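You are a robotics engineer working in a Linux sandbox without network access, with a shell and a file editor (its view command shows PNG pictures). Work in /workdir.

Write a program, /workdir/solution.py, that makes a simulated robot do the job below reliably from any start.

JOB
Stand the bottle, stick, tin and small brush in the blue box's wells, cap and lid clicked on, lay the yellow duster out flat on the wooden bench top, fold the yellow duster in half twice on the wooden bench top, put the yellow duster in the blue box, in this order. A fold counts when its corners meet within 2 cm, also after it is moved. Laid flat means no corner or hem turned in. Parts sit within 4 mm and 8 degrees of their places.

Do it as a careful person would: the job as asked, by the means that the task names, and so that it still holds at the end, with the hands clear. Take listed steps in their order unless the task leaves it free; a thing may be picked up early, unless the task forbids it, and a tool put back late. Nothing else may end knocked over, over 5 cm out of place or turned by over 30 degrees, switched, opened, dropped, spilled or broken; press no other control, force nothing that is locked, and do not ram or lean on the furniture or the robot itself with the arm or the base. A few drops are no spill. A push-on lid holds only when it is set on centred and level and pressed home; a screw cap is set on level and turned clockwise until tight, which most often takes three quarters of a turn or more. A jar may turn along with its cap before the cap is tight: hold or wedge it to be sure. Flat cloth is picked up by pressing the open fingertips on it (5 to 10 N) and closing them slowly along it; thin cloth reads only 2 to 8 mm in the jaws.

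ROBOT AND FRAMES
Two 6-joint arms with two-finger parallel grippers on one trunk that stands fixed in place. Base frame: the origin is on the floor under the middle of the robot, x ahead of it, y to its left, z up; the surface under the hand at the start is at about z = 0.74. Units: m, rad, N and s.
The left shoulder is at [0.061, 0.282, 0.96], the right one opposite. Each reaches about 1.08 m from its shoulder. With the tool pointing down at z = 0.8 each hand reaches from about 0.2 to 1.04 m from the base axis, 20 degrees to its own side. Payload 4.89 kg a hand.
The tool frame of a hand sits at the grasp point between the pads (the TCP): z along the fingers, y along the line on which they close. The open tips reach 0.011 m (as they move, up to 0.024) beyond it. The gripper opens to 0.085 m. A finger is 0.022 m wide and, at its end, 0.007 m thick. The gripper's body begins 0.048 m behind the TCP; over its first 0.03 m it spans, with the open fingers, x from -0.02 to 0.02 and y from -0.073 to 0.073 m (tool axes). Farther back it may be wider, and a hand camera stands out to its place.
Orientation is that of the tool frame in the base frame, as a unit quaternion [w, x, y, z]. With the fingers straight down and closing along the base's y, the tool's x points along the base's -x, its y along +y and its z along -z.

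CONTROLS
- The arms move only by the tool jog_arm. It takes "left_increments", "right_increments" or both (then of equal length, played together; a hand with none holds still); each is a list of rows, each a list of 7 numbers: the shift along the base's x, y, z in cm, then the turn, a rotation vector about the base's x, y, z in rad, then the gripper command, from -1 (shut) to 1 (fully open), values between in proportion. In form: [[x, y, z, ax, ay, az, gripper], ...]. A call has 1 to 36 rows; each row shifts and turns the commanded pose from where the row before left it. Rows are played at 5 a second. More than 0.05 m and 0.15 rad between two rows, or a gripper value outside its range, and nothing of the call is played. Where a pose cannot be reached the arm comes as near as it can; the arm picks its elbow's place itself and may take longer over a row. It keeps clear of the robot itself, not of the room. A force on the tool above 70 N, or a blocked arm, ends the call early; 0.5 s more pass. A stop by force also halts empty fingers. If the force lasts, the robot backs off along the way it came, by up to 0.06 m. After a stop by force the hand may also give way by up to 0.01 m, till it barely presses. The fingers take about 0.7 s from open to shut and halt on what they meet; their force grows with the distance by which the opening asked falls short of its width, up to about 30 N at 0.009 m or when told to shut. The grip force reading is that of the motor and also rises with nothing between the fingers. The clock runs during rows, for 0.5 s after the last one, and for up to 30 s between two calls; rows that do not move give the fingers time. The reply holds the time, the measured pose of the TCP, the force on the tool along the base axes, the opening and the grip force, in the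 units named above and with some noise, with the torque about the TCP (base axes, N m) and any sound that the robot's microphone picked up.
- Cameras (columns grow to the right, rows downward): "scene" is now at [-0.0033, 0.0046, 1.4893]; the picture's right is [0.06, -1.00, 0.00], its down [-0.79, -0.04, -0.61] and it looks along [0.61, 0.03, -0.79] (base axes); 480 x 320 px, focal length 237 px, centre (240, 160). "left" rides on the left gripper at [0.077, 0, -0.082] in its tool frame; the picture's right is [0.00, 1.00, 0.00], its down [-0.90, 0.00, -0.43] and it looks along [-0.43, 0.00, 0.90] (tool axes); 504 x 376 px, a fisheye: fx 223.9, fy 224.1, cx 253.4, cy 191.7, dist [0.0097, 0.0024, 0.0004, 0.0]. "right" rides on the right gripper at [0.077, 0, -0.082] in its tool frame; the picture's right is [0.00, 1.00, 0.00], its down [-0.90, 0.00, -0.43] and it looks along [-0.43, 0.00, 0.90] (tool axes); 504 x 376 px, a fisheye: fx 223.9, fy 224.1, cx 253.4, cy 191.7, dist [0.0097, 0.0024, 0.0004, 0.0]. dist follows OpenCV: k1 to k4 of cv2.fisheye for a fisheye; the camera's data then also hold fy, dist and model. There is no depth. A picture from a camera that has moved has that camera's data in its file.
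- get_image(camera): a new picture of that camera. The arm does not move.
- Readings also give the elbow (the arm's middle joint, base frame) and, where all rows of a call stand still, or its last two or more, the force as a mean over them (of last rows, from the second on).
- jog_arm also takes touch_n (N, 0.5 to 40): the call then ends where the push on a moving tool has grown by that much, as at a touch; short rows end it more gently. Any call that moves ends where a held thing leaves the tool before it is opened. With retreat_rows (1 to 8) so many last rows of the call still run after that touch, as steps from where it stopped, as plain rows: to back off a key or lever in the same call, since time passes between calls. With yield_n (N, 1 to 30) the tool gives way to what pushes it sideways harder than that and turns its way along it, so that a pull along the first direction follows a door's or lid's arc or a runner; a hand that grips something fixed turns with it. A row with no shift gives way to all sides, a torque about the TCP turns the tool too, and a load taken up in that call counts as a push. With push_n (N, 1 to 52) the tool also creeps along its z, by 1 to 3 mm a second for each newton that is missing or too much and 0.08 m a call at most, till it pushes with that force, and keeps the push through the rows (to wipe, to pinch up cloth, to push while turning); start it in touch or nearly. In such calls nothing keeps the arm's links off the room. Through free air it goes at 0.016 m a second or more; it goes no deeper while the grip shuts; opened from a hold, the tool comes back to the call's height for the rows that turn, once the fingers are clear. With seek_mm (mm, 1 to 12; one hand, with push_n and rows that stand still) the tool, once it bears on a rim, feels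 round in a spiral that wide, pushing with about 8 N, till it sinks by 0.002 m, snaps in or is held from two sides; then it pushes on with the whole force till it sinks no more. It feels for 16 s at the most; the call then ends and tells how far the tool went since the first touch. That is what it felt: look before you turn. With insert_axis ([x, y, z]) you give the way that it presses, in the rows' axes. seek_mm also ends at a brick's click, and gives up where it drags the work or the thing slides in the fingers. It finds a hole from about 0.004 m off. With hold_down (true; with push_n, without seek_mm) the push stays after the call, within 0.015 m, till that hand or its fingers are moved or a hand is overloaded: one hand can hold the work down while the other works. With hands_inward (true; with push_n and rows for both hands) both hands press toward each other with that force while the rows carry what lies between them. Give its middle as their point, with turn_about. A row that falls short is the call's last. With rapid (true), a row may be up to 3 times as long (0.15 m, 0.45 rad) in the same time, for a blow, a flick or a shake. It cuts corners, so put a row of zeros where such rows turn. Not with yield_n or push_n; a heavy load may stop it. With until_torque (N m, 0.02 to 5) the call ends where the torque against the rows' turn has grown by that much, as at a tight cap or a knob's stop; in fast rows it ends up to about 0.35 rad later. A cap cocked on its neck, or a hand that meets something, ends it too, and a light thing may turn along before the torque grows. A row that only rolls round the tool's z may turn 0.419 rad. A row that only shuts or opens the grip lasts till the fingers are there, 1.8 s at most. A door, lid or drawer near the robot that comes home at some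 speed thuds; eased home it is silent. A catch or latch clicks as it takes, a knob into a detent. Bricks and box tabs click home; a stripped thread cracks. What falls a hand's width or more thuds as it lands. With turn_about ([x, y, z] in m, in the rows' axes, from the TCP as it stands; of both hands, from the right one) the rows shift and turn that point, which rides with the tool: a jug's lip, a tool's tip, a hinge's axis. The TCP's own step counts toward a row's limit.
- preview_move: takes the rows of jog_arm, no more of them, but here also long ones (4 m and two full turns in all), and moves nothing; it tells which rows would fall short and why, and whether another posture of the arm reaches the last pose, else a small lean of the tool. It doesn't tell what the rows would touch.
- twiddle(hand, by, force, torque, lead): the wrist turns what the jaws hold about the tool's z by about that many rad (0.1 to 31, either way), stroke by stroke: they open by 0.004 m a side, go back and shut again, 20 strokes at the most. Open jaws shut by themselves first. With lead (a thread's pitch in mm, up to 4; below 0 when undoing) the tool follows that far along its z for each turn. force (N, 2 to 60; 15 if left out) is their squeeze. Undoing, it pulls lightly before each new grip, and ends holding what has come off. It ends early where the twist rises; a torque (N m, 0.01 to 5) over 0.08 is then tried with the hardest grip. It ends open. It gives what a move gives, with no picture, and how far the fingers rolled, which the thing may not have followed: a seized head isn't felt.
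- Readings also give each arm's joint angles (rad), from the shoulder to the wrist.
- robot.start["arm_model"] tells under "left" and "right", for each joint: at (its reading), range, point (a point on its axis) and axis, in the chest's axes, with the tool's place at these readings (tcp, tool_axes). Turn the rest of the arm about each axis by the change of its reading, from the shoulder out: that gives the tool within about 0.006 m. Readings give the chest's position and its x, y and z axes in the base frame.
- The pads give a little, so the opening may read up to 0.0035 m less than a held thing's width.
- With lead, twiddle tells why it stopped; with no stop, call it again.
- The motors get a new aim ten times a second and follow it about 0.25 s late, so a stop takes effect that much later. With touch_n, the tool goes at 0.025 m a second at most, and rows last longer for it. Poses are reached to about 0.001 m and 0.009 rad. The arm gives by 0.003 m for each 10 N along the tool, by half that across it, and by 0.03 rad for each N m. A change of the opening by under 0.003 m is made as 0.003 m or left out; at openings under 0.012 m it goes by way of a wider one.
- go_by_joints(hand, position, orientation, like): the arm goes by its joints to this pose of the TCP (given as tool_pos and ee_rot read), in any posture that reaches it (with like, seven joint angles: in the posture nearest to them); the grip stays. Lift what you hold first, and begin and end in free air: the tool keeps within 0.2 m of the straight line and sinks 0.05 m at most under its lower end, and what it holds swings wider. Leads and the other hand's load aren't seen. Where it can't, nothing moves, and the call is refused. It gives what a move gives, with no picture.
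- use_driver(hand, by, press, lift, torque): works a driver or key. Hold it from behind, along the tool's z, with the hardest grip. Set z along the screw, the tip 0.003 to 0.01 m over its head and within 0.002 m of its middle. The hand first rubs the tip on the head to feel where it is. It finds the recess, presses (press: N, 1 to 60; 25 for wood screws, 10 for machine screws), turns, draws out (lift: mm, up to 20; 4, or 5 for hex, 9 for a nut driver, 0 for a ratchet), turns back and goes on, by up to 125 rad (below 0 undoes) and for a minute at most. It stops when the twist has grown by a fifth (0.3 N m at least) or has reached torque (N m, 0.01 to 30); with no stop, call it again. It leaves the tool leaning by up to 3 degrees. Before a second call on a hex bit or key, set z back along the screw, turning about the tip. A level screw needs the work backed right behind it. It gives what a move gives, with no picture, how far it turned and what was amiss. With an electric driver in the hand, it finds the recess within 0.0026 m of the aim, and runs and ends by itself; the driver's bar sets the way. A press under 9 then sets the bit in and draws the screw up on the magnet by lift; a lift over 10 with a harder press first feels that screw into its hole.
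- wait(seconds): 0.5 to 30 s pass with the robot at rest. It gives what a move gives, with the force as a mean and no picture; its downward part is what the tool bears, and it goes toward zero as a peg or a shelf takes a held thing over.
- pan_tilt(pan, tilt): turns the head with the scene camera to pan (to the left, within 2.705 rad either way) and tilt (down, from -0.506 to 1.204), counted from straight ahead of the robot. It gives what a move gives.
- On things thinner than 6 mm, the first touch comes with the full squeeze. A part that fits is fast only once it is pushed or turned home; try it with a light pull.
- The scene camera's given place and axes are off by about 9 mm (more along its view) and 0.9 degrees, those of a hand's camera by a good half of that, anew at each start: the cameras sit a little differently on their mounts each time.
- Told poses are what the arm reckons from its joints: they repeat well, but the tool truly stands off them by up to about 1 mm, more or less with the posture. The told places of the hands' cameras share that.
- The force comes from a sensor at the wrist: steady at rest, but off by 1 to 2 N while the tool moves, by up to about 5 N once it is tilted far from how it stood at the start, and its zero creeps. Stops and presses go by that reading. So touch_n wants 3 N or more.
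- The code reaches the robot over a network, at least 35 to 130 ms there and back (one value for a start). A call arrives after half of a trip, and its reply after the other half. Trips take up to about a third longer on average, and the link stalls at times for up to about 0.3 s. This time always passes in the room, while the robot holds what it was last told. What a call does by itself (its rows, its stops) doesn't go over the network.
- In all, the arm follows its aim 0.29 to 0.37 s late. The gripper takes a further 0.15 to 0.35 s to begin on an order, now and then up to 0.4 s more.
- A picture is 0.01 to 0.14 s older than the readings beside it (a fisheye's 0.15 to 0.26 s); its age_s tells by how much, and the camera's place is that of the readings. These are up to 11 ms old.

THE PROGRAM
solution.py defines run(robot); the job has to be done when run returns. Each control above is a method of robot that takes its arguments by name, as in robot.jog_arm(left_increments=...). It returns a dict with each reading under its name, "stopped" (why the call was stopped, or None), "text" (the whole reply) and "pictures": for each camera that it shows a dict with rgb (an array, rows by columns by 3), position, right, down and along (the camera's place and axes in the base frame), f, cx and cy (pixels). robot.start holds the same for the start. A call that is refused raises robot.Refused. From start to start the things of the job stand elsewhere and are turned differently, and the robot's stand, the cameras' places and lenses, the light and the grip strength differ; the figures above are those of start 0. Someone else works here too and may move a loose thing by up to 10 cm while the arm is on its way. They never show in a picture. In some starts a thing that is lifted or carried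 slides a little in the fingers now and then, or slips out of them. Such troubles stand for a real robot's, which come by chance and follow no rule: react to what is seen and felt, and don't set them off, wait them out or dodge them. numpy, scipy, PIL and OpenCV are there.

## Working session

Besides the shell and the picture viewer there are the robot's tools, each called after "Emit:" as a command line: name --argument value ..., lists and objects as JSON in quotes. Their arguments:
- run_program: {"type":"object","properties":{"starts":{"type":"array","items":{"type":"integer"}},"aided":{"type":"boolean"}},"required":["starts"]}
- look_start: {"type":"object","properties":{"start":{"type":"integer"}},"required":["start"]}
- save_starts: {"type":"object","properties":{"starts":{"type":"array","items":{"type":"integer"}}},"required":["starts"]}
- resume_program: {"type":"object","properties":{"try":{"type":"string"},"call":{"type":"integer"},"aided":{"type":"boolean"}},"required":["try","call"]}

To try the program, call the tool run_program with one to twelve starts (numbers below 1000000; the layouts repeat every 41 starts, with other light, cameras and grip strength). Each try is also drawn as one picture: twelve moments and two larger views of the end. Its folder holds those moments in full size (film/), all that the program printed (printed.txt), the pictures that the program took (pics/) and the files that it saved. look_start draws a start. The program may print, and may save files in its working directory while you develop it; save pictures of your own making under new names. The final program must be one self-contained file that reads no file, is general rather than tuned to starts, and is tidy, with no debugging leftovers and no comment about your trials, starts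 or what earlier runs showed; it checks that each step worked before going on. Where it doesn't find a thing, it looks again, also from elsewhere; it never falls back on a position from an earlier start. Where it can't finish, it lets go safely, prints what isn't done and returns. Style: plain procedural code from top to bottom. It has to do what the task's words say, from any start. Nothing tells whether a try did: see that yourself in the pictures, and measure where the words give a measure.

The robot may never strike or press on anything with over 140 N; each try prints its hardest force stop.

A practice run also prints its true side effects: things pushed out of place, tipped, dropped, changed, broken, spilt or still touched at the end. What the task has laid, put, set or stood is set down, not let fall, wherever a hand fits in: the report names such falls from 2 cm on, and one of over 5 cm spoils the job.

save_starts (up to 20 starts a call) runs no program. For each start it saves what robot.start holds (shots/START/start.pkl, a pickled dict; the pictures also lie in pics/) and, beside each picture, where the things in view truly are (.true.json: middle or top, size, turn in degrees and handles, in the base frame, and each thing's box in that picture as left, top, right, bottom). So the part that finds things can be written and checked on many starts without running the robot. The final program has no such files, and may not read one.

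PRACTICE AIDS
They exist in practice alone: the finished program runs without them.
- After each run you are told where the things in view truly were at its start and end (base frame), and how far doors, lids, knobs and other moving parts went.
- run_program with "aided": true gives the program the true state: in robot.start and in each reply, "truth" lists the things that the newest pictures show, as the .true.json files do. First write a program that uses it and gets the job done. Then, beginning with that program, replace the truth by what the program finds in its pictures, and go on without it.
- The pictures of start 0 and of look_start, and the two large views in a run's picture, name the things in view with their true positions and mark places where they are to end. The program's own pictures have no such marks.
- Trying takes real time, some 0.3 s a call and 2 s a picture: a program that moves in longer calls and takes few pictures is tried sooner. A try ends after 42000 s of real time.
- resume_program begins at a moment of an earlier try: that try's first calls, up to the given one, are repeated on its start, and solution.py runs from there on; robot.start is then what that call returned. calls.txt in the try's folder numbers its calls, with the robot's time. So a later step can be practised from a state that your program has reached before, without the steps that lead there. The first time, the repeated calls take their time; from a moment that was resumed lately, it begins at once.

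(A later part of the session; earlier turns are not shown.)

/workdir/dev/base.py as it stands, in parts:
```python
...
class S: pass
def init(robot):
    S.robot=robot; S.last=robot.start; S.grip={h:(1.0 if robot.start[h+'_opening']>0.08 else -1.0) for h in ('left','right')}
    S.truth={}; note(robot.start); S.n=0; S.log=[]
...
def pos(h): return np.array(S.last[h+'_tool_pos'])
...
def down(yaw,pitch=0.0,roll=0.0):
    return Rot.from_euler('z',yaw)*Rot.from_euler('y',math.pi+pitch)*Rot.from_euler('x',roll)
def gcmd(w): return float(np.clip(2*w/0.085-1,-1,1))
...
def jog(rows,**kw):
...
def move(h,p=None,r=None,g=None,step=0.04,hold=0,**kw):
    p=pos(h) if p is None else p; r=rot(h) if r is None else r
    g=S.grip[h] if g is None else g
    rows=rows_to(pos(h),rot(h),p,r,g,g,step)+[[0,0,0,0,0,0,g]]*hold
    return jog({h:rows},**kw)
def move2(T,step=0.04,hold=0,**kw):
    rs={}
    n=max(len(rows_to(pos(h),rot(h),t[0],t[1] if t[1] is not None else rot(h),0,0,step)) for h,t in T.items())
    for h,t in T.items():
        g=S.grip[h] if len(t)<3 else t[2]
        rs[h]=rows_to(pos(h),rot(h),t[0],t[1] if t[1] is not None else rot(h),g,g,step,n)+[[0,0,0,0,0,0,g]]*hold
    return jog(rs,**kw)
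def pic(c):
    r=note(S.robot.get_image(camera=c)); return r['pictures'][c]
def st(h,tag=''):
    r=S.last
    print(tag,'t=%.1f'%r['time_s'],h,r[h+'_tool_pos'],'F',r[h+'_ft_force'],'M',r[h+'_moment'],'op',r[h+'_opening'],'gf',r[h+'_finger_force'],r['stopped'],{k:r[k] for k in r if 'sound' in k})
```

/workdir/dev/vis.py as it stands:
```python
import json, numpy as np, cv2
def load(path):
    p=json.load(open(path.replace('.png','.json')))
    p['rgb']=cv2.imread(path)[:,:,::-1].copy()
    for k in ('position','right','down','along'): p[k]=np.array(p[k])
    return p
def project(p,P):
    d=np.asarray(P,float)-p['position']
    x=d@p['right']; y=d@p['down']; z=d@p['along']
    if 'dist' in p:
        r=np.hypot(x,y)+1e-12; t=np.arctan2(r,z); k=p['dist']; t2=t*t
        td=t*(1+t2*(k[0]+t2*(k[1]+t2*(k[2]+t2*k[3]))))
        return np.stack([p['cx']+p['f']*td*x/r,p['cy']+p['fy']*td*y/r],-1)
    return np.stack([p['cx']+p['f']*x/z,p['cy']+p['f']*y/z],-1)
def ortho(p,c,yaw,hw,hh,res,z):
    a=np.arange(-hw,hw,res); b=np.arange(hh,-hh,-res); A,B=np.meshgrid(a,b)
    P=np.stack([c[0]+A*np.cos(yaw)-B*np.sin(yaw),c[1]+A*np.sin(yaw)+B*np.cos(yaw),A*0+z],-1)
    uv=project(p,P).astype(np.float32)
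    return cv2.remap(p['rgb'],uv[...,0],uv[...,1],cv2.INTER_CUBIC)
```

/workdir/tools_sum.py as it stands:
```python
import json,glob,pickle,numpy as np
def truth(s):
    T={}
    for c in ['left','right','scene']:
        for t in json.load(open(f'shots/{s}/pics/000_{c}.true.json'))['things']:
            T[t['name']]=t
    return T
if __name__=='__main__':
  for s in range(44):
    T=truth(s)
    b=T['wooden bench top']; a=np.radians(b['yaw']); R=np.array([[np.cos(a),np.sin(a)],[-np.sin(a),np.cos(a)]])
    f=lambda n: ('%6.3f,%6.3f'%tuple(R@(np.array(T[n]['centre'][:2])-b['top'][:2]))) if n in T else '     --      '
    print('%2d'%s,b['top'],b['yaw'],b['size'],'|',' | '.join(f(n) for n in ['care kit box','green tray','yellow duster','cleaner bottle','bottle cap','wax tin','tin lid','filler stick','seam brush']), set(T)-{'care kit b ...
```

View /workdir/runs/007_start4/film.png

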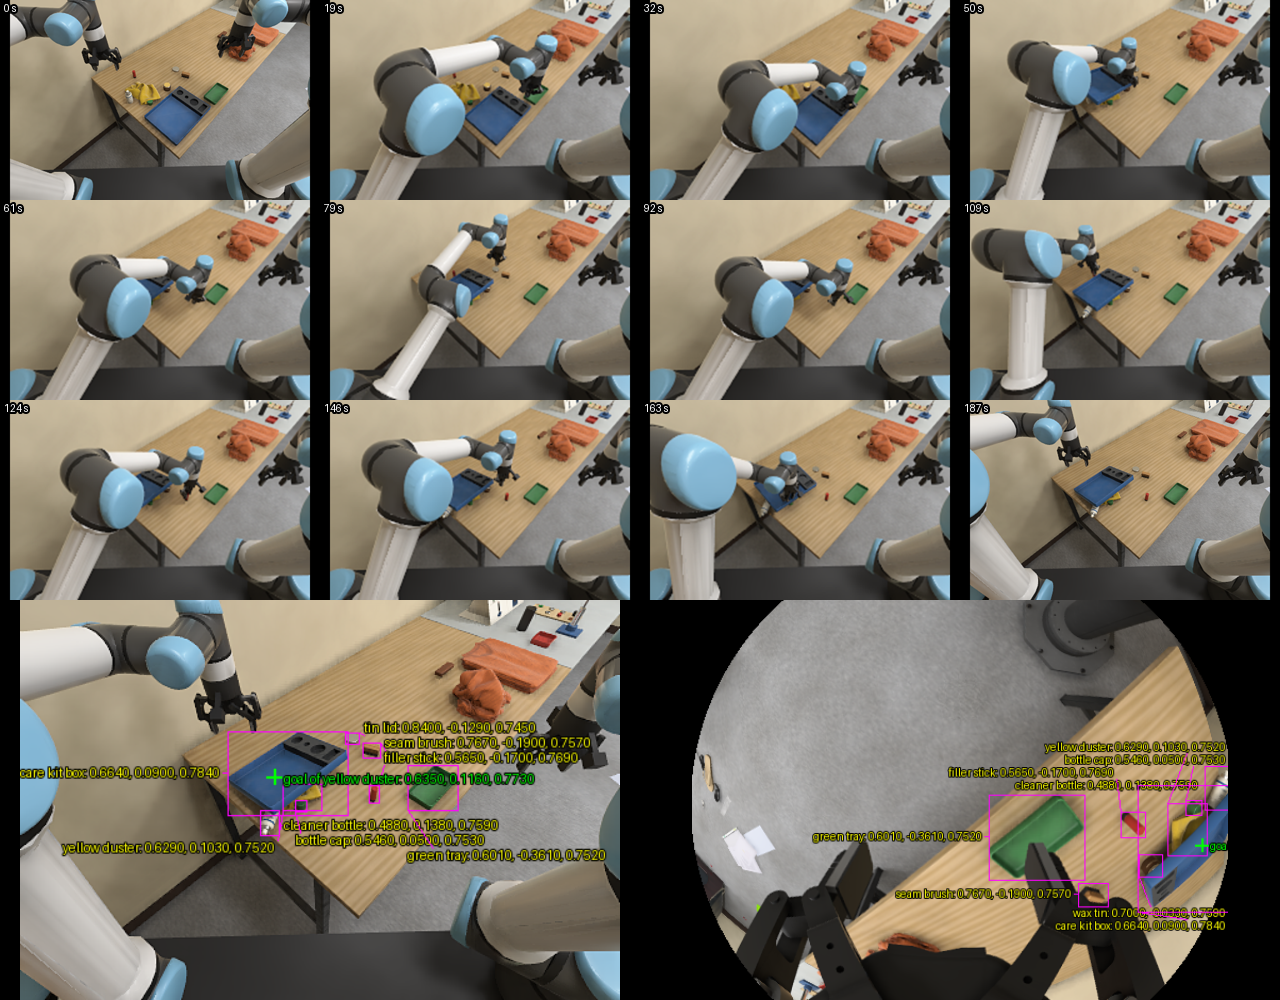

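```bash
cd /workdir/dev; cat >> base.py <<'E'

SIDE={'left':1,'right':-1}
def arm(h,p,R):
    s=SIDE[h]; M=R.as_matrix(); z=M[:,2]
    base=np.array([0.06,0.42*s,0.96]); W=np.asarray(p)-0.242*z; d=W-base
    hd=math.atan2(d[1],d[0])+s*math.asin(min(1,0.133/math.hypot(d[0],d[1])))
    e=np.array([math.cos(hd),math.sin(hd),0]); n=np.array([-e[1],e[0],0])
    a5=np.cross(z,n); a5/=np.linalg.norm(a5)
    W2=W-0.1*a5; L=math.hypot((W2-base)@e,W2[2]-0.96)
    roll=math.atan2(np.cross(a5,-M[:,0])@-z,-M[:,0]@a5)
    return L,roll,hd
def tip(w): return 0.011+math.sqrt(0.0571**2-(w/2-0.005)**2)-0.043
def settle(h,p,r,g=None):
    move(h,p,r,g,hold=1)
    for i in range(2):
        if np.linalg.norm(pos(h)-p)>0.0004: move(h,p,r,g,hold=0)
    assert np.linalg.norm(pos(h)-p)<0.003,(pos(h),p)
E
python3 - <<'E'
from vis import *
import sys,os; sys.path.insert(0,'..'); os.chdir('..')
from tools_sum import truth
ims=[]
for s in [0,3,4]:
    b=truth(s)['wooden bench top']; a=np.radians(b['yaw']); u=np.array([np.cos(a),np.sin(a)]); v=np.array([-u[1],u[0]])
    row=[]
    for cam in ['left','scene']:
        p=load(f'shots/{s}/pics/000_{cam}.png')
        im=ortho(p,np.array(b['top'][:2])-0.9*u+0.39*v,a,0.5,0.2,0.0015,0.0)
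        cv2.line(im,(0,im.shape[0]//2),(im.shape[1],im.shape[0]//2),(255,0,0)); row.append(im)
    ims.append(np.hstack(row))
cv2.imwrite('/tmp/a.png',np.vstack(ims)[:,:,::-1])
E
cat > e2.py <<'E'
def run(robot):
    init(robot)
    move2({'right':(np.array([0.45,-0.45,1.0]),down(0)),'left':(np.array([0.55,0.25,1.0]),down(0))})
    pic('scene')
    T={k:dict(v) for k,v in S.truth.items()}
    box=np.array(T['care kit box']['centre']); a=math.radians(T['care kit box']['yaw'])
    u=np.array([math.cos(a),math.sin(a),0]); v=np.array([-math.sin(a),math.cos(a),0])
    W={'cleaner bottle':0.0805,'filler stick':0.0297,'wax tin':-0.0253,'seam brush':-0.0863,'tin lid':-0.0253,'bottle cap':0.0805}
    D={'cleaner bottle':0.045,'filler stick':0.022,'wax tin':0.011,'seam brush':0.009,'tin lid':0.008,'bottle cap':0.016}
    HOME={'right':np.array([0.45,-0.45,1.0]),'left':np.array([0.55,0.25,1.0])}
    h=None
    for n in ['seam brush','wax tin','tin lid','filler stick','cleaner bottle','bottle cap']:
        c=np.array(T[n]['centre']); top=T[n]['foot_top_z'][1]; w=T[n]['size'][1]
        h2='left' if arm('left',np.r_[c[:2],0.88],down(0))[0]<0.80 else 'right'
        if h and h2!=h: move(h,HOME[h],down(0))
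        h=h2
        yaw=a; ya=a
        if n=='seam brush':
            yaw=(math.radians(T[n]['yaw'])-a+math.pi/2)%math.pi-math.pi/2+a
        if n in('filler stick','cleaner bottle','bottle cap','tin lid'): ya=a+math.pi/2
        if n in('wax tin',): ya=a+math.pi/2; yaw=a+math.pi/2
        z=top-D[n]+tip(w)
        op=gcmd(w+0.012)
        move(h,np.r_[pos(h)[:2],0.88])
        move(h,np.r_[c[:2],0.88],down(yaw),op)
        settle(h,np.r_[c[:2],z],down(yaw)); st(h,n+' at'); 
        move(h,g=-1,hold=2); st(h,'shut')
        if S.last[h+'_opening']<0.01: return
        move(h,np.r_[c[:2],0.88],hold=1); st(h,'lifted'); pic(h); print(S.truth[n])
        wp=box+0.113*u+W[n]*v
        off=z-0.74
        zr={'tin lid':0.785,'bottle cap':0.845}.get(n,0.772)
        move(h,np.r_[wp[:2],0.90],down(ya))
        settle(h,np.r_[wp[:2],zr+off+0.004],down(ya)); st(h,'over'); pic(h); print(S.truth[n], wp)
        r=jog({h:[[0,0,-0.3,0,0,0,-1]]*15},touch_n=5); st(h,'touch'); print('bottom',pos(h)[2]-off); 
        if n in('tin lid','bottle cap'):
            r=jog({h:[[0,0,0,0,0,0,-1]]*10},push_n=35); st(h,'push'); print(r['text'].split('pan, tilt')[1])
        pic(h); print(S.truth[n])
        move(h,g=op,hold=2); st(h,'open')
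        move(h,np.r_[wp[:2],0.90]); pic(h); print(S.truth[n])
    move(h,HOME[h],down(0),1)
E
cat base.py e2.py > ../solution.py
```

```text
(no output)
```

View /tmp/a.png

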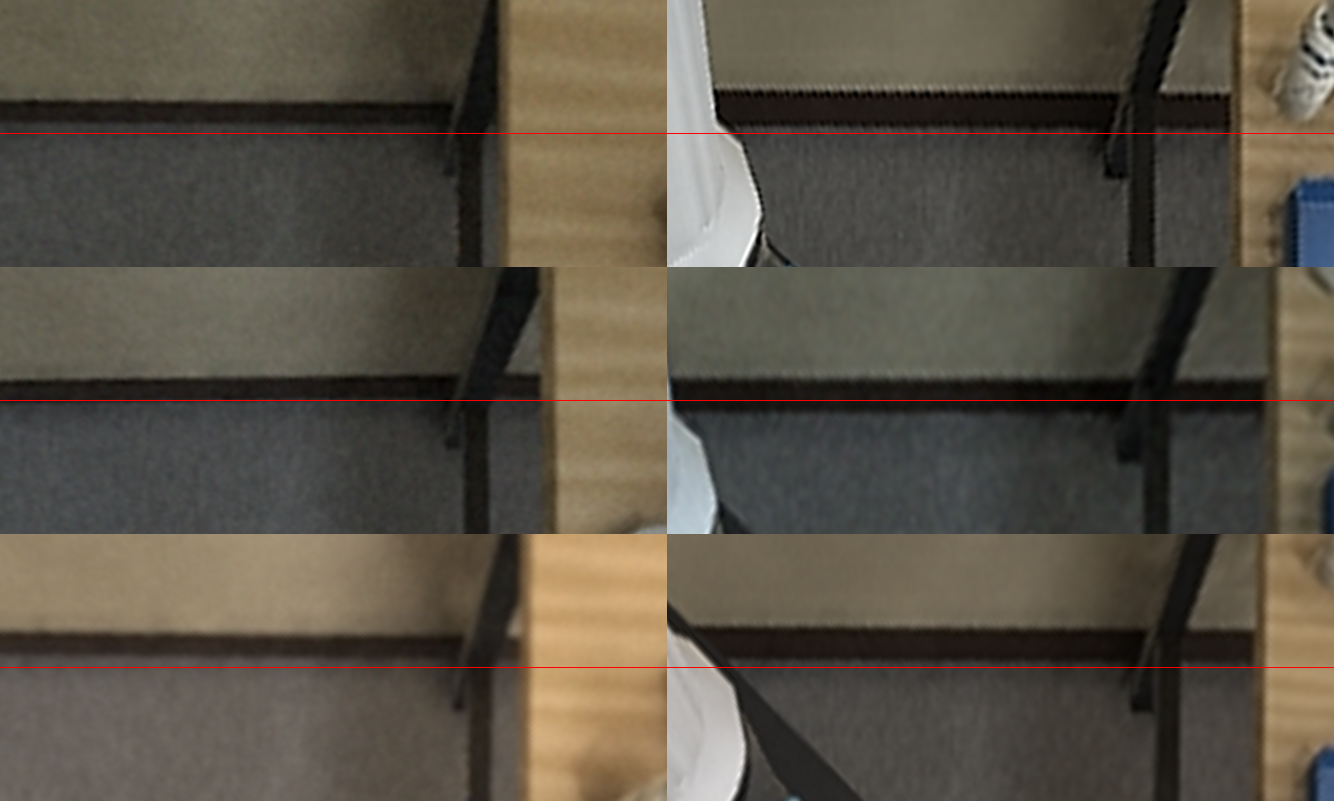

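Emit:
run_program --starts '[13,40]' --aided true

```text
start 13: the program ran to its end; ended at 150 s after 110 calls; force stops 0; side effects: none; picture: runs/008_start13/film.png
truly, at the start (base frame, m): cleaner bottle middle [0.48, 0.116, 0.79], turned -97.0 degrees; filler stick middle [0.649, -0.08, 0.769], turned 32.0 degrees; wax tin middle [0.769, 0.101, 0.759], turned 51.0 degrees; seam brush middle [0.683, -0.026, 0.757], turned 1.0 degrees; bottle cap middle [0.552, 0.162, 0.753], turned -112.0 degrees; tin lid middle [0.771, -0.266, 0.745], turned -127.0 degrees; yellow duster middle [0.631, 0.104, 0.757], its own corners [[0.654, 0.16, 0.75], [0.726, 0.146, 0.744], [0.559, 0.045, 0.741], [0.534, 0.107, 0.741]], 26% lying open; wooden bench top top [1.029, -0.343, 0.74], turned -45.0 degrees; blue box top [0.436, -0.082, 0.744], turned -45.0 degrees; green tray middle [0.601, -0.361, 0.752], turned -45.0 degrees; care kit box middle [0.463, -0.11, 0.756], turned -45.0 degrees
truly, at the end (base frame, m): cleaner bottle middle [0.601, -0.133, 0.804], turned -7.0 degrees; filler stick middle [0.564, -0.169, 0.783], turned 123.0 degrees; wax tin middle [0.526, -0.208, 0.773], turned 52.0 degrees; seam brush middle [0.483, -0.251, 0.771], turned -45.0 degrees; bottle cap middle [0.601, -0.133, 0.846], turned -24.0 degrees; tin lid middle [0.526, -0.208, 0.79], turned -32.0 degrees; yellow duster middle [0.631, 0.104, 0.757], its own corners [[0.654, 0.16, 0.75], [0.726, 0.146, 0.744], [0.559, 0.045, 0.741], [0.534, 0.107, 0.741]], 26% lying open; wooden bench top top [1.029, -0.343, 0.74], turned -45.0 degrees; blue box top [0.436, -0.082, 0.744], turned -45.0 degrees; green tray middle [0.601, -0.361, 0.752], turned -45.0 degrees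; care kit box middle [0.463, -0.11, 0.756], turned -45.0 degrees
row's line, as far along as the tool got
touch t=118.8 left [0.5999, -0.1328, 0.8325] F [0.0, -0.5, 0.3] M [0.02, -0.03, 0.02] op 0.0364 gf 42.1 stopped in row 10 (left hand): the force on the tool changed by as much as was asked; the commanded pose now lies on the row's line, as far along as the tool got {}
bottom 0.7541428866359526
{'name': 'cleaner bottle', 'centre': [0.6, -0.133, 0.804], 'size': [0.038, 0.038, 0.1], 'yaw': -7.0, 'tilt': 0, 'foot_top_z': [0.754, 0.854]}
open t=120.6 left [0.5998, -0.1327, 0.8324] F [-0.1, -0.2, 0.1] M [0.01, 0.01, 0.01] op 0.05 gf 0.0 None {}
{'name': 'cleaner bottle', 'centre': [0.599, -0.132, 0.804], 'size': [0.038, 0.038, 0.1], 'yaw': -7.0, 'tilt': 0, 'foot_top_z': [0.754, 0.854]}
bottle cap at t=128.3 left [0.5519, 0.1621, 0.775] F [-0.5, -0.1, -0.2] M [0.0, -0.06, 0.02] op 0.0458 gf 0.0 None {}
shut t=130.3 left [0.5519, 0.1621, 0.7751] F [-0.3, 0.0, 0.4] M [-0.02, -0.05, 0.02] op 0.0339 gf 43.9 None {}
lifted t=131.8 left [0.5519, 0.1622, 0.88] F [-0.5, -0.3, -0.5] M [0.04, -0.06, -0.01] op 0.0339 gf 42.9 None {}
{'name': 'bottle cap', 'centre': [0.552, 0.162, 0.858], 'size': [0.034, 0.034, 0.027], 'yaw': -112.0, 'tilt': 0, 'foot_top_z': [0.845, 0.872]}
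over t=137.9 left [0.6, -0.1328, 0.8837] F [-0.6, -0.4, -0.1] M [0.03, -0.06, -0.01] op 0.0339 gf 43.3 None {}
{'name': 'bottle cap', 'centre': [0.6, -0.133, 0.862], 'size': [0.034, 0.034, 0.027], 'yaw': -21.0, 'tilt': 0, 'foot_top_z': [0.848, 0.876]} [ 0.59982516 -0.13298097  0.756     ]
STOP stopped in row 8 (left hand): the force on the tool changed by as much as was asked; the commanded pose now lies on the row's line, as far along as the tool got
touch t=140.2 left [0.5996, -0.1332, 0.8684] F [-0.5, -0.5, 1.1] M [0.07, -0.03, 0.0] op 0.0339 gf 44.0 stopped in row 8 (left hand): the force on the tool changed by as much as was asked; the commanded pose now lies on the row's line, as far along as the tool got {}
bottom 0.8335751847293696
push t=142.9 left [0.6005, -0.1332, 0.8625] F [-2.9, 1.9, 31.7] M [0.19, 0.12, 0.04] op 0.0339 gf 43.4 None {}
: [-0.061, 0.92]
heard: snap
{'name': 'bottle cap', 'centre': [0.601, -0.133, 0.845], 'size': [0.034, 0.034, 0.027], 'yaw': -24.0, 'tilt': 0, 'foot_top_z': [0.832, 0.859]}
open t=145.6 left [0.601, -0.1331, 0.8627] F [-0.3, -0.1, -0.1] M [0.0, 0.0, -0.02] op 0.0458 gf 0.0 None {}
{'name': 'bottle cap', 'centre': [0.601, -0.133, 0.846], 'size': [0.034, 0.034, 0.027], 'yaw': -24.0, 'tilt': 0, 'foot_top_z': [0.832, 0.859]}

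start 40: the program ran to its end; ended at 151 s after 112 calls; force stops 0; side effects: none; picture: runs/008_start40/film.png
truly, at the start (base frame, m): cleaner bottle middle [0.808, -0.133, 0.79], turned -158.0 degrees; filler stick middle [0.742, -0.217, 0.769], turned -78.0 degrees; wax tin middle [0.806, 0.092, 0.759], turned -58.0 degrees; seam brush middle [0.83, -0.036, 0.757], turned 27.0 degrees; bottle cap middle [0.684, 0.048, 0.753], turned -80.0 degrees; tin lid middle [0.73, -0.003, 0.745], turned -42.0 degrees; yellow duster middle [0.702, 0.174, 0.757], its own corners [[0.724, 0.231, 0.75], [0.797, 0.217, 0.744], [0.629, 0.116, 0.741], [0.605, 0.178, 0.741]], 27% lying open; wooden bench top top [1.1, -0.272, 0.74], turned -45.0 degrees; blue box top [0.507, -0.012, 0.744], turned -45.0 degrees; care kit box middle [0.534, -0.039, 0.756], turned -45.0 degrees; green tray middle [0.672, -0.29, 0.752], turned -45.0 degrees
truly, at the end (base frame, m): cleaner bottle middle [0.672, -0.063, 0.804], turned -70.0 degrees; filler stick middle [0.636, -0.097, 0.783], turned 11.0 degrees; wax tin middle [0.598, -0.137, 0.773], turned -57.0 degrees; seam brush middle [0.554, -0.178, 0.771], turned -45.0 degrees; bottle cap middle [0.672, -0.063, 0.846], turned 7.0 degrees; tin lid middle [0.598, -0.137, 0.791], turned 56.0 degrees; yellow duster middle [0.702, 0.174, 0.757], its own corners [[0.724, 0.231, 0.75], [0.797, 0.217, 0.744], [0.629, 0.116, 0.741], [0.605, 0.178, 0.741]], 26% lying open; wooden bench top top [1.1, -0.272, 0.74], turned -45.0 degrees; blue box top [0.507, -0.012, 0.744], turned -45.0 degrees; green tray middle [0.672, -0.29, 0.752], turned -45.0 degrees; care kit box middle [0.535, -0.039, 0.756], turned -45.0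 degrees
lies on the row's line, as far along as the tool got
touch t=118.3 right [0.6706, -0.0618, 0.8324] F [0.2, 0.1, -0.2] M [0.0, 0.0, 0.0] op 0.0364 gf 32.8 stopped in row 9 (right hand): the force on the tool changed by as much as was asked; the commanded pose now lies on the row's line, as far along as the tool got {}
bottom 0.7540428866359526
{'name': 'cleaner bottle', 'centre': [0.672, -0.061, 0.804], 'size': [0.038, 0.038, 0.1], 'yaw': -69.0, 'tilt': 0, 'foot_top_z': [0.754, 0.854]}
open t=120.0 right [0.6706, -0.0618, 0.8324] F [0.0, -0.1, -0.3] M [0.02, 0.0, -0.01] op 0.0504 gf 0.0 None {}
{'name': 'cleaner bottle', 'centre': [0.672, -0.061, 0.804], 'size': [0.038, 0.038, 0.1], 'yaw': -69.0, 'tilt': 0, 'foot_top_z': [0.754, 0.854]}
bottle cap at t=130.9 left [0.6843, 0.0479, 0.7743] F [0.7, -0.4, 0.5] M [0.07, 0.11, 0.0] op 0.0456 gf 0.1 None {}
shut t=132.6 left [0.6842, 0.0478, 0.7744] F [0.8, -0.7, 0.7] M [0.11, 0.12, 0.0] op 0.0343 gf 33.7 None {}
lifted t=134.0 left [0.6835, 0.0489, 0.8806] F [0.3, -0.9, 0.4] M [0.13, 0.04, -0.01] op 0.0343 gf 33.8 None {}
{'name': 'bottle cap', 'centre': [0.683, 0.049, 0.859], 'size': [0.034, 0.034, 0.027], 'yaw': -80.0, 'tilt': 0, 'foot_top_z': [0.846, 0.873]}
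over t=139.9 left [0.6713, -0.0619, 0.8843] F [0.5, -0.3, -0.1] M [0.04, 0.06, 0.01] op 0.0343 gf 34.1 None {}
{'name': 'bottle cap', 'centre': [0.671, -0.063, 0.864], 'size': [0.034, 0.034, 0.027], 'yaw': 10.0, 'tilt': 1, 'foot_top_z': [0.85, 0.877]} [ 0.67082516 -0.06198097  0.756     ]
STOP stopped in row 8 (left hand): the force on the tool changed by as much as was asked; the commanded pose now lies on the row's line, as far along as the tool got
touch t=142.1 left [0.6712, -0.0623, 0.868] F [0.6, -0.6, 1.3] M [0.1, 0.08, 0.01] op 0.0343 gf 33.4 stopped in row 8 (left hand): the force on the tool changed by as much as was asked; the commanded pose now lies on the row's line, as far along as the tool got {}
bottom 0.8331751847293697
push t=144.8 left [0.6719, -0.0627, 0.8536] F [-2.2, 2.6, 29.5] M [0.29, 0.32, 0.01] op 0.034 gf 33.6 None {}
: [-0.079, 0.871]
heard: snap
{'name': 'bottle cap', 'centre': [0.672, -0.064, 0.845], 'size': [0.034, 0.034, 0.027], 'yaw': 7.0, 'tilt': 0, 'foot_top_z': [0.832, 0.859]}
open t=147.0 left [0.6725, -0.0626, 0.8526] F [0.6, -0.6, 0.8] M [0.08, 0.08, 0.0] op 0.046 gf 0.1 None {}
{'name': 'bottle cap', 'centre': [0.672, -0.063, 0.846], 'size': [0.034, 0.034, 0.027], 'yaw': 7.0, 'tilt': 0, 'foot_top_z': [0.832, 0.859]}
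```

```bash
cd /workdir; ls runs; for R in $(ls -d runs/* | tail -2); do cat $R/printed.txt | cut -c1-230 | sed "s/'name': //; s/'size': [^]]*], //"; done
```

```text
002_start1
005_start1
006_start1
007_start4
008_start13
008_start40
seam brush at t=11.1 left [0.6831, -0.0263, 0.79] F [-0.3, -0.1, -0.4] M [0.01, -0.06, 0.0] op 0.0392 gf 0.1 None {}
shut t=13.0 left [0.6825, -0.0266, 0.7899] F [-0.2, 0.2, -0.2] M [-0.05, -0.05, 0.0] op 0.0269 gf 43.5 None {}
lifted t=14.5 left [0.683, -0.026, 0.8799] F [0.1, -0.2, -0.9] M [0.01, 0.03, -0.02] op 0.0269 gf 44.0 None {}
{'seam brush', 'centre': [0.684, -0.026, 0.847], 'yaw': 1.0, 'tilt': 1, 'foot_top_z': [0.83, 0.864]}
over t=18.2 left [0.482, -0.2507, 0.8255] F [-0.3, -0.2, 0.1] M [0.04, -0.05, -0.01] op 0.0269 gf 44.1 None {}
{'seam brush', 'centre': [0.482, -0.251, 0.793], 'yaw': -45.0, 'tilt': 0, 'foot_top_z': [0.776, 0.81]} [ 0.48187975 -0.25092638  0.756     ]
STOP stopped in row 10 (left hand): the force on the tool changed by as much as was asked; the commanded pose now lies on the row's line, as far along as the tool got
touch t=20.9 left [0.482, -0.2507, 0.8038] F [-0.3, -0.2, 0.3] M [0.02, -0.04, 0.01] op 0.0269 gf 43.3 stopped in row 10 (left hand): the force on the tool changed by as much as was asked; the commanded pose now lies on the row's 
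bottom 0.7543362062911106
{'seam brush', 'centre': [0.482, -0.251, 0.771], 'yaw': -45.0, 'tilt': 0, 'foot_top_z': [0.754, 0.788]}
open t=22.9 left [0.482, -0.2507, 0.8038] F [-0.4, -0.2, 0.1] M [0.03, -0.05, 0.01] op 0.0388 gf 0.1 None {}
{'seam brush', 'centre': [0.482, -0.251, 0.771], 'yaw': -45.0, 'tilt': 0, 'foot_top_z': [0.754, 0.788]}
wax tin at t=31.6 left [0.7688, 0.1001, 0.788] F [0.1, 0.0, -0.2] M [0.02, 0.05, 0.01] op 0.0595 gf 0.1 None {}
shut t=34.2 left [0.7687, 0.1004, 0.7882] F [-0.5, -0.1, -0.2] M [-0.01, 0.0, 0.01] op 0.0476 gf 44.2 None {}
lifted t=35.7 left [0.769, 0.1015, 0.8801] F [0.0, -0.3, -0.8] M [0.03, 0.05, -0.01] op 0.0476 gf 43.5 None {}
{'wax tin', 'centre': [0.77, 0.102, 0.851], 'yaw': 51.0, 'tilt': 0, 'foot_top_z': [0.832, 0.87]}
over t=41.6 left [0.5243, -0.2082, 0.8251] F [-0.1, -0.1, -0.5] M [0.01, 0.02, -0.01] op 0.0476 gf 43.5 None {}
{'wax tin', 'centre': [0.525, -0.208, 0.796], 'yaw': 51.0, 'tilt': 0, 'foot_top_z': [0.776, 0.815]} [ 0.52501326 -0.20779287  0.756     ]
STOP stopped in row 10 (left hand): the force on the tool changed by as much as was asked; the commanded pose now lies on the row's line, as far along as the tool got
touch t=44.4 left [0.5246, -0.2082, 0.8023] F [0.3, -0.1, 0.8] M [0.01, 0.05, 0.01] op 0.0476 gf 43.4 stopped in row 10 (left hand): the force on the tool changed by as much as was asked; the commanded pose now lies on the row's l
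bottom 0.7534538302197826
{'wax tin', 'centre': [0.525, -0.208, 0.773], 'yaw': 51.0, 'tilt': 0, 'foot_top_z': [0.754, 0.792]}
open t=46.3 left [0.5246, -0.2082, 0.8023] F [0.0, -0.2, -0.1] M [0.02, 0.02, 0.02] op 0.0598 gf 0.0 None {}
{'wax tin', 'centre': [0.525, -0.208, 0.773], 'yaw': 51.0, 'tilt': 0, 'foot_top_z': [0.754, 0.792]}
tin lid at t=58.4 right [0.7713, -0.2655, 0.7643] F [-0.3, -0.5, 0.4] M [0.07, -0.04, 0.01] op 0.0623 gf 0.1 None {}
shut t=60.1 right [0.7714, -0.2662, 0.7642] F [-0.1, -0.3, -0.1] M [0.04, -0.02, 0.0] op 0.0493 gf 43.5 None {}
lifted t=61.6 right [0.7712, -0.2659, 0.8807] F [-0.2, -0.6, -0.7] M [0.09, -0.02, 0.0] op 0.0493 gf 43.1 None {}
{'tin lid', 'centre': [0.771, -0.266, 0.862], 'yaw': -127.0, 'tilt': 0, 'foot_top_z': [0.856, 0.867]}
over t=66.3 right [0.5252, -0.2079, 0.8136] F [0.1, -0.1, 0.0] M [0.05, 0.02, 0.02] op 0.0493 gf 44.1 None {}
{'tin lid', 'centre': [0.525, -0.208, 0.795], 'yaw': -36.0, 'tilt': 0, 'foot_top_z': [0.789, 0.801]} [ 0.52501326 -0.20779287  0.756     ]
STOP stopped in row 4 (right hand): the force on the tool changed by as much as was asked; the commanded pose now lies on the row's line, as far along as the tool got
touch t=67.8 right [0.5248, -0.2081, 0.8093] F [0.3, 0.0, 1.2] M [0.02, 0.03, 0.02] op 0.0493 gf 43.7 stopped in row 4 (right hand): the force on the tool changed by as much as was asked; the commanded pose now lies on the row's l
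bottom 0.784817199026229
push t=70.5 right [0.5262, -0.2074, 0.7969] F [-2.3, 1.0, 27.2] M [0.04, 0.1, -0.02] op 0.0486 gf 40.5 None {}
: [-0.061, 0.92]
heard: snap
{'tin lid', 'centre': [0.526, -0.208, 0.789], 'yaw': -32.0, 'tilt': 0, 'foot_top_z': [0.784, 0.795]}
open t=73.3 right [0.5261, -0.2075, 0.7971] F [-0.1, -0.2, 0.4] M [0.03, -0.01, 0.02] op 0.0623 gf 0.0 None {}
{'tin lid', 'centre': [0.526, -0.208, 0.79], 'yaw': -32.0, 'tilt': 0, 'foot_top_z': [0.784, 0.795]}
filler stick at t=84.0 left [0.65, -0.0797, 0.8004] F [-0.6, 0.2, 0.1] M [-0.04, -0.1, 0.02] op 0.0333 gf 0.0 None {}
shut t=85.8 left [0.6497, -0.0796, 0.8001] F [-0.2, 0.0, -0.1] M [-0.01, -0.04, 0.0] op 0.0196 gf 44.0 None {}
lifted t=87.1 left [0.6481, -0.0794, 0.8806] F [0.1, -0.1, -0.6] M [0.02, 0.03, -0.03] op 0.0196 gf 43.3 None {}
{'filler stick', 'centre': [0.648, -0.079, 0.849], 'yaw': 33.0, 'tilt': 1, 'foot_top_z': [0.82, 0.878]}
over t=93.4 left [0.5636, -0.1696, 0.8368] F [0.0, 0.4, -0.3] M [-0.05, 0.01, 0.01] op 0.0196 gf 43.7 None {}
{'filler stick', 'centre': [0.563, -0.17, 0.806], 'yaw': 123.0, 'tilt': 0, 'foot_top_z': [0.777, 0.835]} [ 0.56390414 -0.16890199  0.756     ]
STOP stopped in row 10 (left hand): the force on the tool changed by as much as was asked; the commanded pose now lies on the row's line, as far along as the tool got
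touch t=96.2 left [0.5641, -0.169, 0.814] F [0.1, -0.2, 1.2] M [0.01, -0.01, 0.02] op 0.0196 gf 43.8 stopped in row 10 (left hand): the force on the tool changed by as much as was asked; the commanded pose now lies on the row's li
bottom 0.753165503433214
{'filler stick', 'centre': [0.564, -0.169, 0.783], 'yaw': 123.0, 'tilt': 0, 'foot_top_z': [0.754, 0.812]}
open t=98.0 left [0.5641, -0.169, 0.814] F [-0.4, -0.3, 0.3] M [0.05, -0.03, 0.03] op 0.0333 gf 0.1 None {}
{'filler stick', 'centre': [0.564, -0.169, 0.783], 'yaw': 123.0, 'tilt': 0, 'foot_top_z': [0.754, 0.812]}
cleaner bottle at t=106.5 left [0.4795, 0.1157, 0.8177] F [-0.5, -0.2, -0.1] M [0.01, -0.05, 0.01] op 0.0504 gf 0.0 None {}
shut t=108.4 left [0.4796, 0.1157, 0.8181] F [-0.5, -0.3, 0.0] M [0.04, -0.05, 0.01] op 0.0364 gf 41.1 None {}
lifted t=109.7 left [0.4796, 0.1165, 0.88] F [0.0, -0.2, -1.1] M [0.02, 0.0, -0.01] op 0.0364 gf 41.2 None {}
{'cleaner bottle', 'centre': [0.48, 0.117, 0.852], 'yaw': -96.0, 'tilt': 0, 'foot_top_z': [0.802, 0.902]}
over t=116.1 left [0.5993, -0.1326, 0.8544] F [-0.1, 0.1, -0.6] M [-0.02, 0.0, 0.01] op 0.0364 gf 41.0 None {}
{'cleaner bottle', 'centre': [0.599, -0.132, 0.826], 'yaw': -7.0, 'tilt': 1, 'foot_top_z': [0.776, 0.876]} [ 0.59982516 -0.13298097  0.756     ]
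STOP stopped in row 10 (left hand): the force on the tool changed by as much as was asked; the commanded pose now lies on the row's line, as far along as the tool got
touch t=118.8 left [0.5999, -0.1328, 0.8325] F [0.0, -0.5, 0.3] M [0.02, -0.03, 0.02] op 0.0364 gf 42.1 stopped in row 10 (left hand): the force on the tool changed by as much as was asked; the commanded pose now lies on the row's
bottom 0.7541428866359526
{'cleaner bottle', 'centre': [0.6, -0.133, 0.804], 'yaw': -7.0, 'tilt': 0, 'foot_top_z': [0.754, 0.854]}
open t=120.6 left [0.5998, -0.1327, 0.8324] F [-0.1, -0.2, 0.1] M [0.01, 0.01, 0.01] op 0.05 gf 0.0 None {}
{'cleaner bottle', 'centre': [0.599, -0.132, 0.804], 'yaw': -7.0, 'tilt': 0, 'foot_top_z': [0.754, 0.854]}
bottle cap at t=128.3 left [0.5519, 0.1621, 0.775] F [-0.5, -0.1, -0.2] M [0.0, -0.06, 0.02] op 0.0458 gf 0.0 None {}
shut t=130.3 left [0.5519, 0.1621, 0.7751] F [-0.3, 0.0, 0.4] M [-0.02, -0.05, 0.02] op 0.0339 gf 43.9 None {}
lifted t=131.8 left [0.5519, 0.1622, 0.88] F [-0.5, -0.3, -0.5] M [0.04, -0.06, -0.01] op 0.0339 gf 42.9 None {}
{'bottle cap', 'centre': [0.552, 0.162, 0.858], 'yaw': -112.0, 'tilt': 0, 'foot_top_z': [0.845, 0.872]}
over t=137.9 left [0.6, -0.1328, 0.8837] F [-0.6, -0.4, -0.1] M [0.03, -0.06, -0.01] op 0.0339 gf 43.3 None {}
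{'bottle cap', 'centre': [0.6, -0.133, 0.862], 'yaw': -21.0, 'tilt': 0, 'foot_top_z': [0.848, 0.876]} [ 0.59982516 -0.13298097  0.756     ]
STOP stopped in row 8 (left hand): the force on the tool changed by as much as was asked; the commanded pose now lies on the row's line, as far along as the tool got
touch t=140.2 left [0.5996, -0.1332, 0.8684] F [-0.5, -0.5, 1.1] M [0.07, -0.03, 0.0] op 0.0339 gf 44.0 stopped in row 8 (left hand): the force on the tool changed by as much as was asked; the commanded pose now lies on the row's 
bottom 0.8335751847293696
push t=142.9 left [0.6005, -0.1332, 0.8625] F [-2.9, 1.9, 31.7] M [0.19, 0.12, 0.04] op 0.0339 gf 43.4 None {}
: [-0.061, 0.92]
heard: snap
{'bottle cap', 'centre': [0.601, -0.133, 0.845], 'yaw': -24.0, 'tilt': 0, 'foot_top_z': [0.832, 0.859]}
open t=145.6 left [0.601, -0.1331, 0.8627] F [-0.3, -0.1, -0.1] M [0.0, 0.0, -0.02] op 0.0458 gf 0.0 None {}
{'bottle cap', 'centre': [0.601, -0.133, 0.846], 'yaw': -24.0, 'tilt': 0, 'foot_top_z': [0.832, 0.859]}
seam brush at t=11.7 right [0.8305, -0.036, 0.789] F [-0.5, -0.2, -0.6] M [0.03, -0.07, -0.01] op 0.0391 gf 0.0 None {}
shut t=13.6 right [0.8305, -0.0359, 0.7891] F [-0.2, 0.1, -0.2] M [0.03, -0.03, -0.01] op 0.0271 gf 33.9 None {}
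lifted t=15.1 right [0.8297, -0.0355, 0.8801] F [-0.4, 0.4, -0.1] M [-0.06, -0.07, 0.0] op 0.0271 gf 33.4 None {}
{'seam brush', 'centre': [0.829, -0.036, 0.848], 'yaw': 27.0, 'tilt': 0, 'foot_top_z': [0.831, 0.865]}
over t=20.6 right [0.5536, -0.1791, 0.8255] F [-0.1, 0.6, -0.6] M [-0.08, -0.02, 0.0] op 0.0268 gf 33.7 None {}
{'seam brush', 'centre': [0.553, -0.178, 0.793], 'yaw': -45.0, 'tilt': 1, 'foot_top_z': [0.776, 0.81]} [ 0.55287975 -0.17992638  0.756     ]
STOP stopped in row 10 (right hand): the force on the tool changed by as much as was asked; the commanded pose now lies on the row's line, as far along as the tool got
touch t=23.1 right [0.5537, -0.1792, 0.804] F [-0.5, -0.2, 0.6] M [0.03, -0.11, 0.0] op 0.0268 gf 33.9 stopped in row 10 (right hand): the force on the tool changed by as much as was asked; the commanded pose now lies on the row's
bottom 0.7545362062911107
{'seam brush', 'centre': [0.553, -0.178, 0.771], 'yaw': -45.0, 'tilt': 1, 'foot_top_z': [0.754, 0.788]}
open t=25.3 right [0.5537, -0.1792, 0.804] F [-0.7, 0.0, -0.2] M [0.01, -0.1, 0.01] op 0.0389 gf 0.1 None {}
{'seam brush', 'centre': [0.553, -0.178, 0.771], 'yaw': -45.0, 'tilt': 0, 'foot_top_z': [0.754, 0.788]}
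wax tin at t=35.6 left [0.8059, 0.0921, 0.7886] F [0.1, -0.2, 0.8] M [0.03, 0.03, -0.02] op 0.0604 gf 0.0 None {}
shut t=37.5 left [0.8057, 0.0921, 0.7905] F [-1.0, 0.1, 5.0] M [0.02, 0.02, -0.02] op 0.0449 gf 33.6 None {}
lifted t=39.0 left [0.8059, 0.0921, 0.8789] F [0.1, 0.1, -0.2] M [-0.01, 0.02, -0.02] op 0.0449 gf 33.5 None {}
{'wax tin', 'centre': [0.807, 0.092, 0.848], 'yaw': -58.0, 'tilt': 2, 'foot_top_z': [0.828, 0.868]}
over t=44.3 left [0.5961, -0.1371, 0.8251] F [0.5, -0.2, -0.2] M [0.04, 0.08, -0.01] op 0.0449 gf 33.5 None {}
{'wax tin', 'centre': [0.597, -0.138, 0.794], 'yaw': -58.0, 'tilt': 2, 'foot_top_z': [0.774, 0.814]} [ 0.59601326 -0.13679287  0.756     ]
STOP stopped in row 9 (left hand): the force on the tool changed by as much as was asked; the commanded pose now lies on the row's line, as far along as the tool got
touch t=46.8 left [0.5964, -0.1371, 0.8046] F [0.0, 0.3, 1.3] M [-0.07, -0.01, 0.0] op 0.0449 gf 33.3 stopped in row 9 (left hand): the force on the tool changed by as much as was asked; the commanded pose now lies on the row's li
bottom 0.7557538302197826
{'wax tin', 'centre': [0.597, -0.138, 0.774], 'yaw': -58.0, 'tilt': 2, 'foot_top_z': [0.754, 0.793]}
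open t=48.6 left [0.5964, -0.1371, 0.8046] F [0.0, -0.1, 0.6] M [0.02, 0.01, 0.0] op 0.0604 gf 0.0 None {}
{'wax tin', 'centre': [0.597, -0.138, 0.773], 'yaw': -58.0, 'tilt': 0, 'foot_top_z': [0.754, 0.792]}
tin lid at t=55.3 left [0.7298, -0.0029, 0.7648] F [0.9, -0.1, -0.1] M [0.0, 0.13, -0.01] op 0.0604 gf 0.0 None {}
shut t=57.5 left [0.7298, -0.0028, 0.765] F [1.1, -0.1, 0.1] M [0.02, 0.15, -0.01] op 0.0499 gf 33.3 None {}
lifted t=59.0 left [0.7294, -0.0027, 0.8801] F [0.6, -0.3, 0.1] M [0.05, 0.09, -0.02] op 0.0499 gf 33.5 None {}
{'tin lid', 'centre': [0.73, -0.003, 0.861], 'yaw': -42.0, 'tilt': 0, 'foot_top_z': [0.855, 0.866]}
over t=65.3 left [0.5962, -0.1364, 0.8135] F [0.8, -0.5, 0.2] M [0.07, 0.12, 0.01] op 0.0499 gf 33.6 None {}
{'tin lid', 'centre': [0.596, -0.137, 0.794], 'yaw': 48.0, 'tilt': 3, 'foot_top_z': [0.787, 0.801]} [ 0.59601326 -0.13679287  0.756     ]
STOP stopped in row 4 (left hand): the force on the tool changed by as much as was asked; the commanded pose now lies on the row's line, as far along as the tool got
touch t=66.8 left [0.5962, -0.1366, 0.8104] F [1.3, -0.7, 1.7] M [0.09, 0.2, 0.0] op 0.0499 gf 33.3 stopped in row 4 (left hand): the force on the tool changed by as much as was asked; the commanded pose now lies on the row's line
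bottom 0.785917199026229
push t=69.5 left [0.5967, -0.1371, 0.7914] F [-3.0, 2.9, 33.9] M [0.37, 0.53, -0.05] op 0.0488 gf 30.5 None {}
: [-0.079, 0.871]
{'tin lid', 'centre': [0.597, -0.137, 0.79], 'yaw': 56.0, 'tilt': 0, 'foot_top_z': [0.785, 0.796]}
open t=72.2 left [0.5976, -0.1372, 0.7919] F [0.0, -0.2, 0.4] M [0.04, 0.0, 0.0] op 0.0616 gf 0.0 None {}
{'tin lid', 'centre': [0.598, -0.137, 0.791], 'yaw': 56.0, 'tilt': 0, 'foot_top_z': [0.785, 0.796]}
filler stick at t=85.4 right [0.7417, -0.2165, 0.8008] F [0.4, -0.2, 0.0] M [0.03, 0.07, -0.01] op 0.0329 gf 0.1 None {}
shut t=87.2 right [0.7417, -0.2165, 0.8008] F [0.5, -0.1, 0.0] M [0.01, 0.07, -0.01] op 0.0196 gf 34.1 None {}
lifted t=88.5 right [0.742, -0.2175, 0.8803] F [0.2, -0.2, -0.8] M [0.04, 0.03, -0.01] op 0.0196 gf 33.4 None {}
{'filler stick', 'centre': [0.743, -0.218, 0.849], 'yaw': -78.0, 'tilt': 1, 'foot_top_z': [0.819, 0.878]}
over t=94.7 right [0.6345, -0.0978, 0.8368] F [-0.5, -0.1, -0.7] M [0.02, -0.08, 0.0] op 0.0196 gf 33.8 None {}
{'filler stick', 'centre': [0.635, -0.097, 0.805], 'yaw': 12.0, 'tilt': 1, 'foot_top_z': [0.776, 0.834]} [ 0.63490414 -0.09790199  0.756     ]
STOP stopped in row 10 (right hand): the force on the tool changed by as much as was asked; the commanded pose now lies on the row's line, as far along as the tool got
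touch t=97.2 right [0.634, -0.0981, 0.8146] F [0.2, 0.3, 0.5] M [-0.03, 0.01, 0.0] op 0.0196 gf 34.0 stopped in row 10 (right hand): the force on the tool changed by as much as was asked; the commanded pose now lies on the row's l
bottom 0.753765503433214
{'filler stick', 'centre': [0.635, -0.097, 0.783], 'yaw': 12.0, 'tilt': 1, 'foot_top_z': [0.754, 0.812]}
open t=99.0 right [0.634, -0.0981, 0.8146] F [0.1, 0.1, 0.2] M [0.0, 0.01, 0.0] op 0.0336 gf 0.0 None {}
{'filler stick', 'centre': [0.635, -0.097, 0.783], 'yaw': 12.0, 'tilt': 0, 'foot_top_z': [0.754, 0.812]}
cleaner bottle at t=107.3 right [0.8078, -0.1322, 0.8177] F [0.4, 0.1, -0.2] M [-0.01, 0.04, -0.01] op 0.0504 gf 0.0 None {}
shut t=109.1 right [0.8078, -0.1321, 0.8181] F [0.2, 0.1, -0.2] M [0.01, 0.02, 0.0] op 0.0364 gf 33.3 None {}
lifted t=110.4 right [0.8088, -0.1333, 0.8797] F [0.0, 0.1, -1.2] M [-0.02, 0.0, -0.03] op 0.0364 gf 32.3 None {}
{'cleaner bottle', 'centre': [0.809, -0.133, 0.851], 'yaw': -158.0, 'tilt': 0, 'foot_top_z': [0.801, 0.901]}
over t=115.7 right [0.6707, -0.0621, 0.8544] F [-0.1, 0.3, -0.8] M [-0.04, -0.02, -0.01] op 0.0364 gf 33.0 None {}
{'cleaner bottle', 'centre': [0.671, -0.061, 0.826], 'yaw': -69.0, 'tilt': 0, 'foot_top_z': [0.776, 0.876]} [ 0.67082516 -0.06198097  0.756     ]
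STOP stopped in row 9 (right hand): the force on the tool changed by as much as was asked; the commanded pose now lies on the row's line, as far along as the tool got
touch t=118.3 right [0.6706, -0.0618, 0.8324] F [0.2, 0.1, -0.2] M [0.0, 0.0, 0.0] op 0.0364 gf 32.8 stopped in row 9 (right hand): the force on the tool changed by as much as was asked; the commanded pose now lies on the row's li
bottom 0.7540428866359526
{'cleaner bottle', 'centre': [0.672, -0.061, 0.804], 'yaw': -69.0, 'tilt': 0, 'foot_top_z': [0.754, 0.854]}
open t=120.0 right [0.6706, -0.0618, 0.8324] F [0.0, -0.1, -0.3] M [0.02, 0.0, -0.01] op 0.0504 gf 0.0 None {}
{'cleaner bottle', 'centre': [0.672, -0.061, 0.804], 'yaw': -69.0, 'tilt': 0, 'foot_top_z': [0.754, 0.854]}
bottle cap at t=130.9 left [0.6843, 0.0479, 0.7743] F [0.7, -0.4, 0.5] M [0.07, 0.11, 0.0] op 0.0456 gf 0.1 None {}
shut t=132.6 left [0.6842, 0.0478, 0.7744] F [0.8, -0.7, 0.7] M [0.11, 0.12, 0.0] op 0.0343 gf 33.7 None {}
lifted t=134.0 left [0.6835, 0.0489, 0.8806] F [0.3, -0.9, 0.4] M [0.13, 0.04, -0.01] op 0.0343 gf 33.8 None {}
{'bottle cap', 'centre': [0.683, 0.049, 0.859], 'yaw': -80.0, 'tilt': 0, 'foot_top_z': [0.846, 0.873]}
over t=139.9 left [0.6713, -0.0619, 0.8843] F [0.5, -0.3, -0.1] M [0.04, 0.06, 0.01] op 0.0343 gf 34.1 None {}
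{'bottle cap', 'centre': [0.671, -0.063, 0.864], 'yaw': 10.0, 'tilt': 1, 'foot_top_z': [0.85, 0.877]} [ 0.67082516 -0.06198097  0.756     ]
STOP stopped in row 8 (left hand): the force on the tool changed by as much as was asked; the commanded pose now lies on the row's line, as far along as the tool got
touch t=142.1 left [0.6712, -0.0623, 0.868] F [0.6, -0.6, 1.3] M [0.1, 0.08, 0.01] op 0.0343 gf 33.4 stopped in row 8 (left hand): the force on the tool changed by as much as was asked; the commanded pose now lies on the row's lin
bottom 0.8331751847293697
push t=144.8 left [0.6719, -0.0627, 0.8536] F [-2.2, 2.6, 29.5] M [0.29, 0.32, 0.01] op 0.034 gf 33.6 None {}
: [-0.079, 0.871]
heard: snap
{'bottle cap', 'centre': [0.672, -0.064, 0.845], 'yaw': 7.0, 'tilt': 0, 'foot_top_z': [0.832, 0.859]}
open t=147.0 left [0.6725, -0.0626, 0.8526] F [0.6, -0.6, 0.8] M [0.08, 0.08, 0.0] op 0.046 gf 0.1 None {}
{'bottle cap', 'centre': [0.672, -0.063, 0.846], 'yaw': 7.0, 'tilt': 0, 'foot_top_z': [0.832, 0.859]}
```

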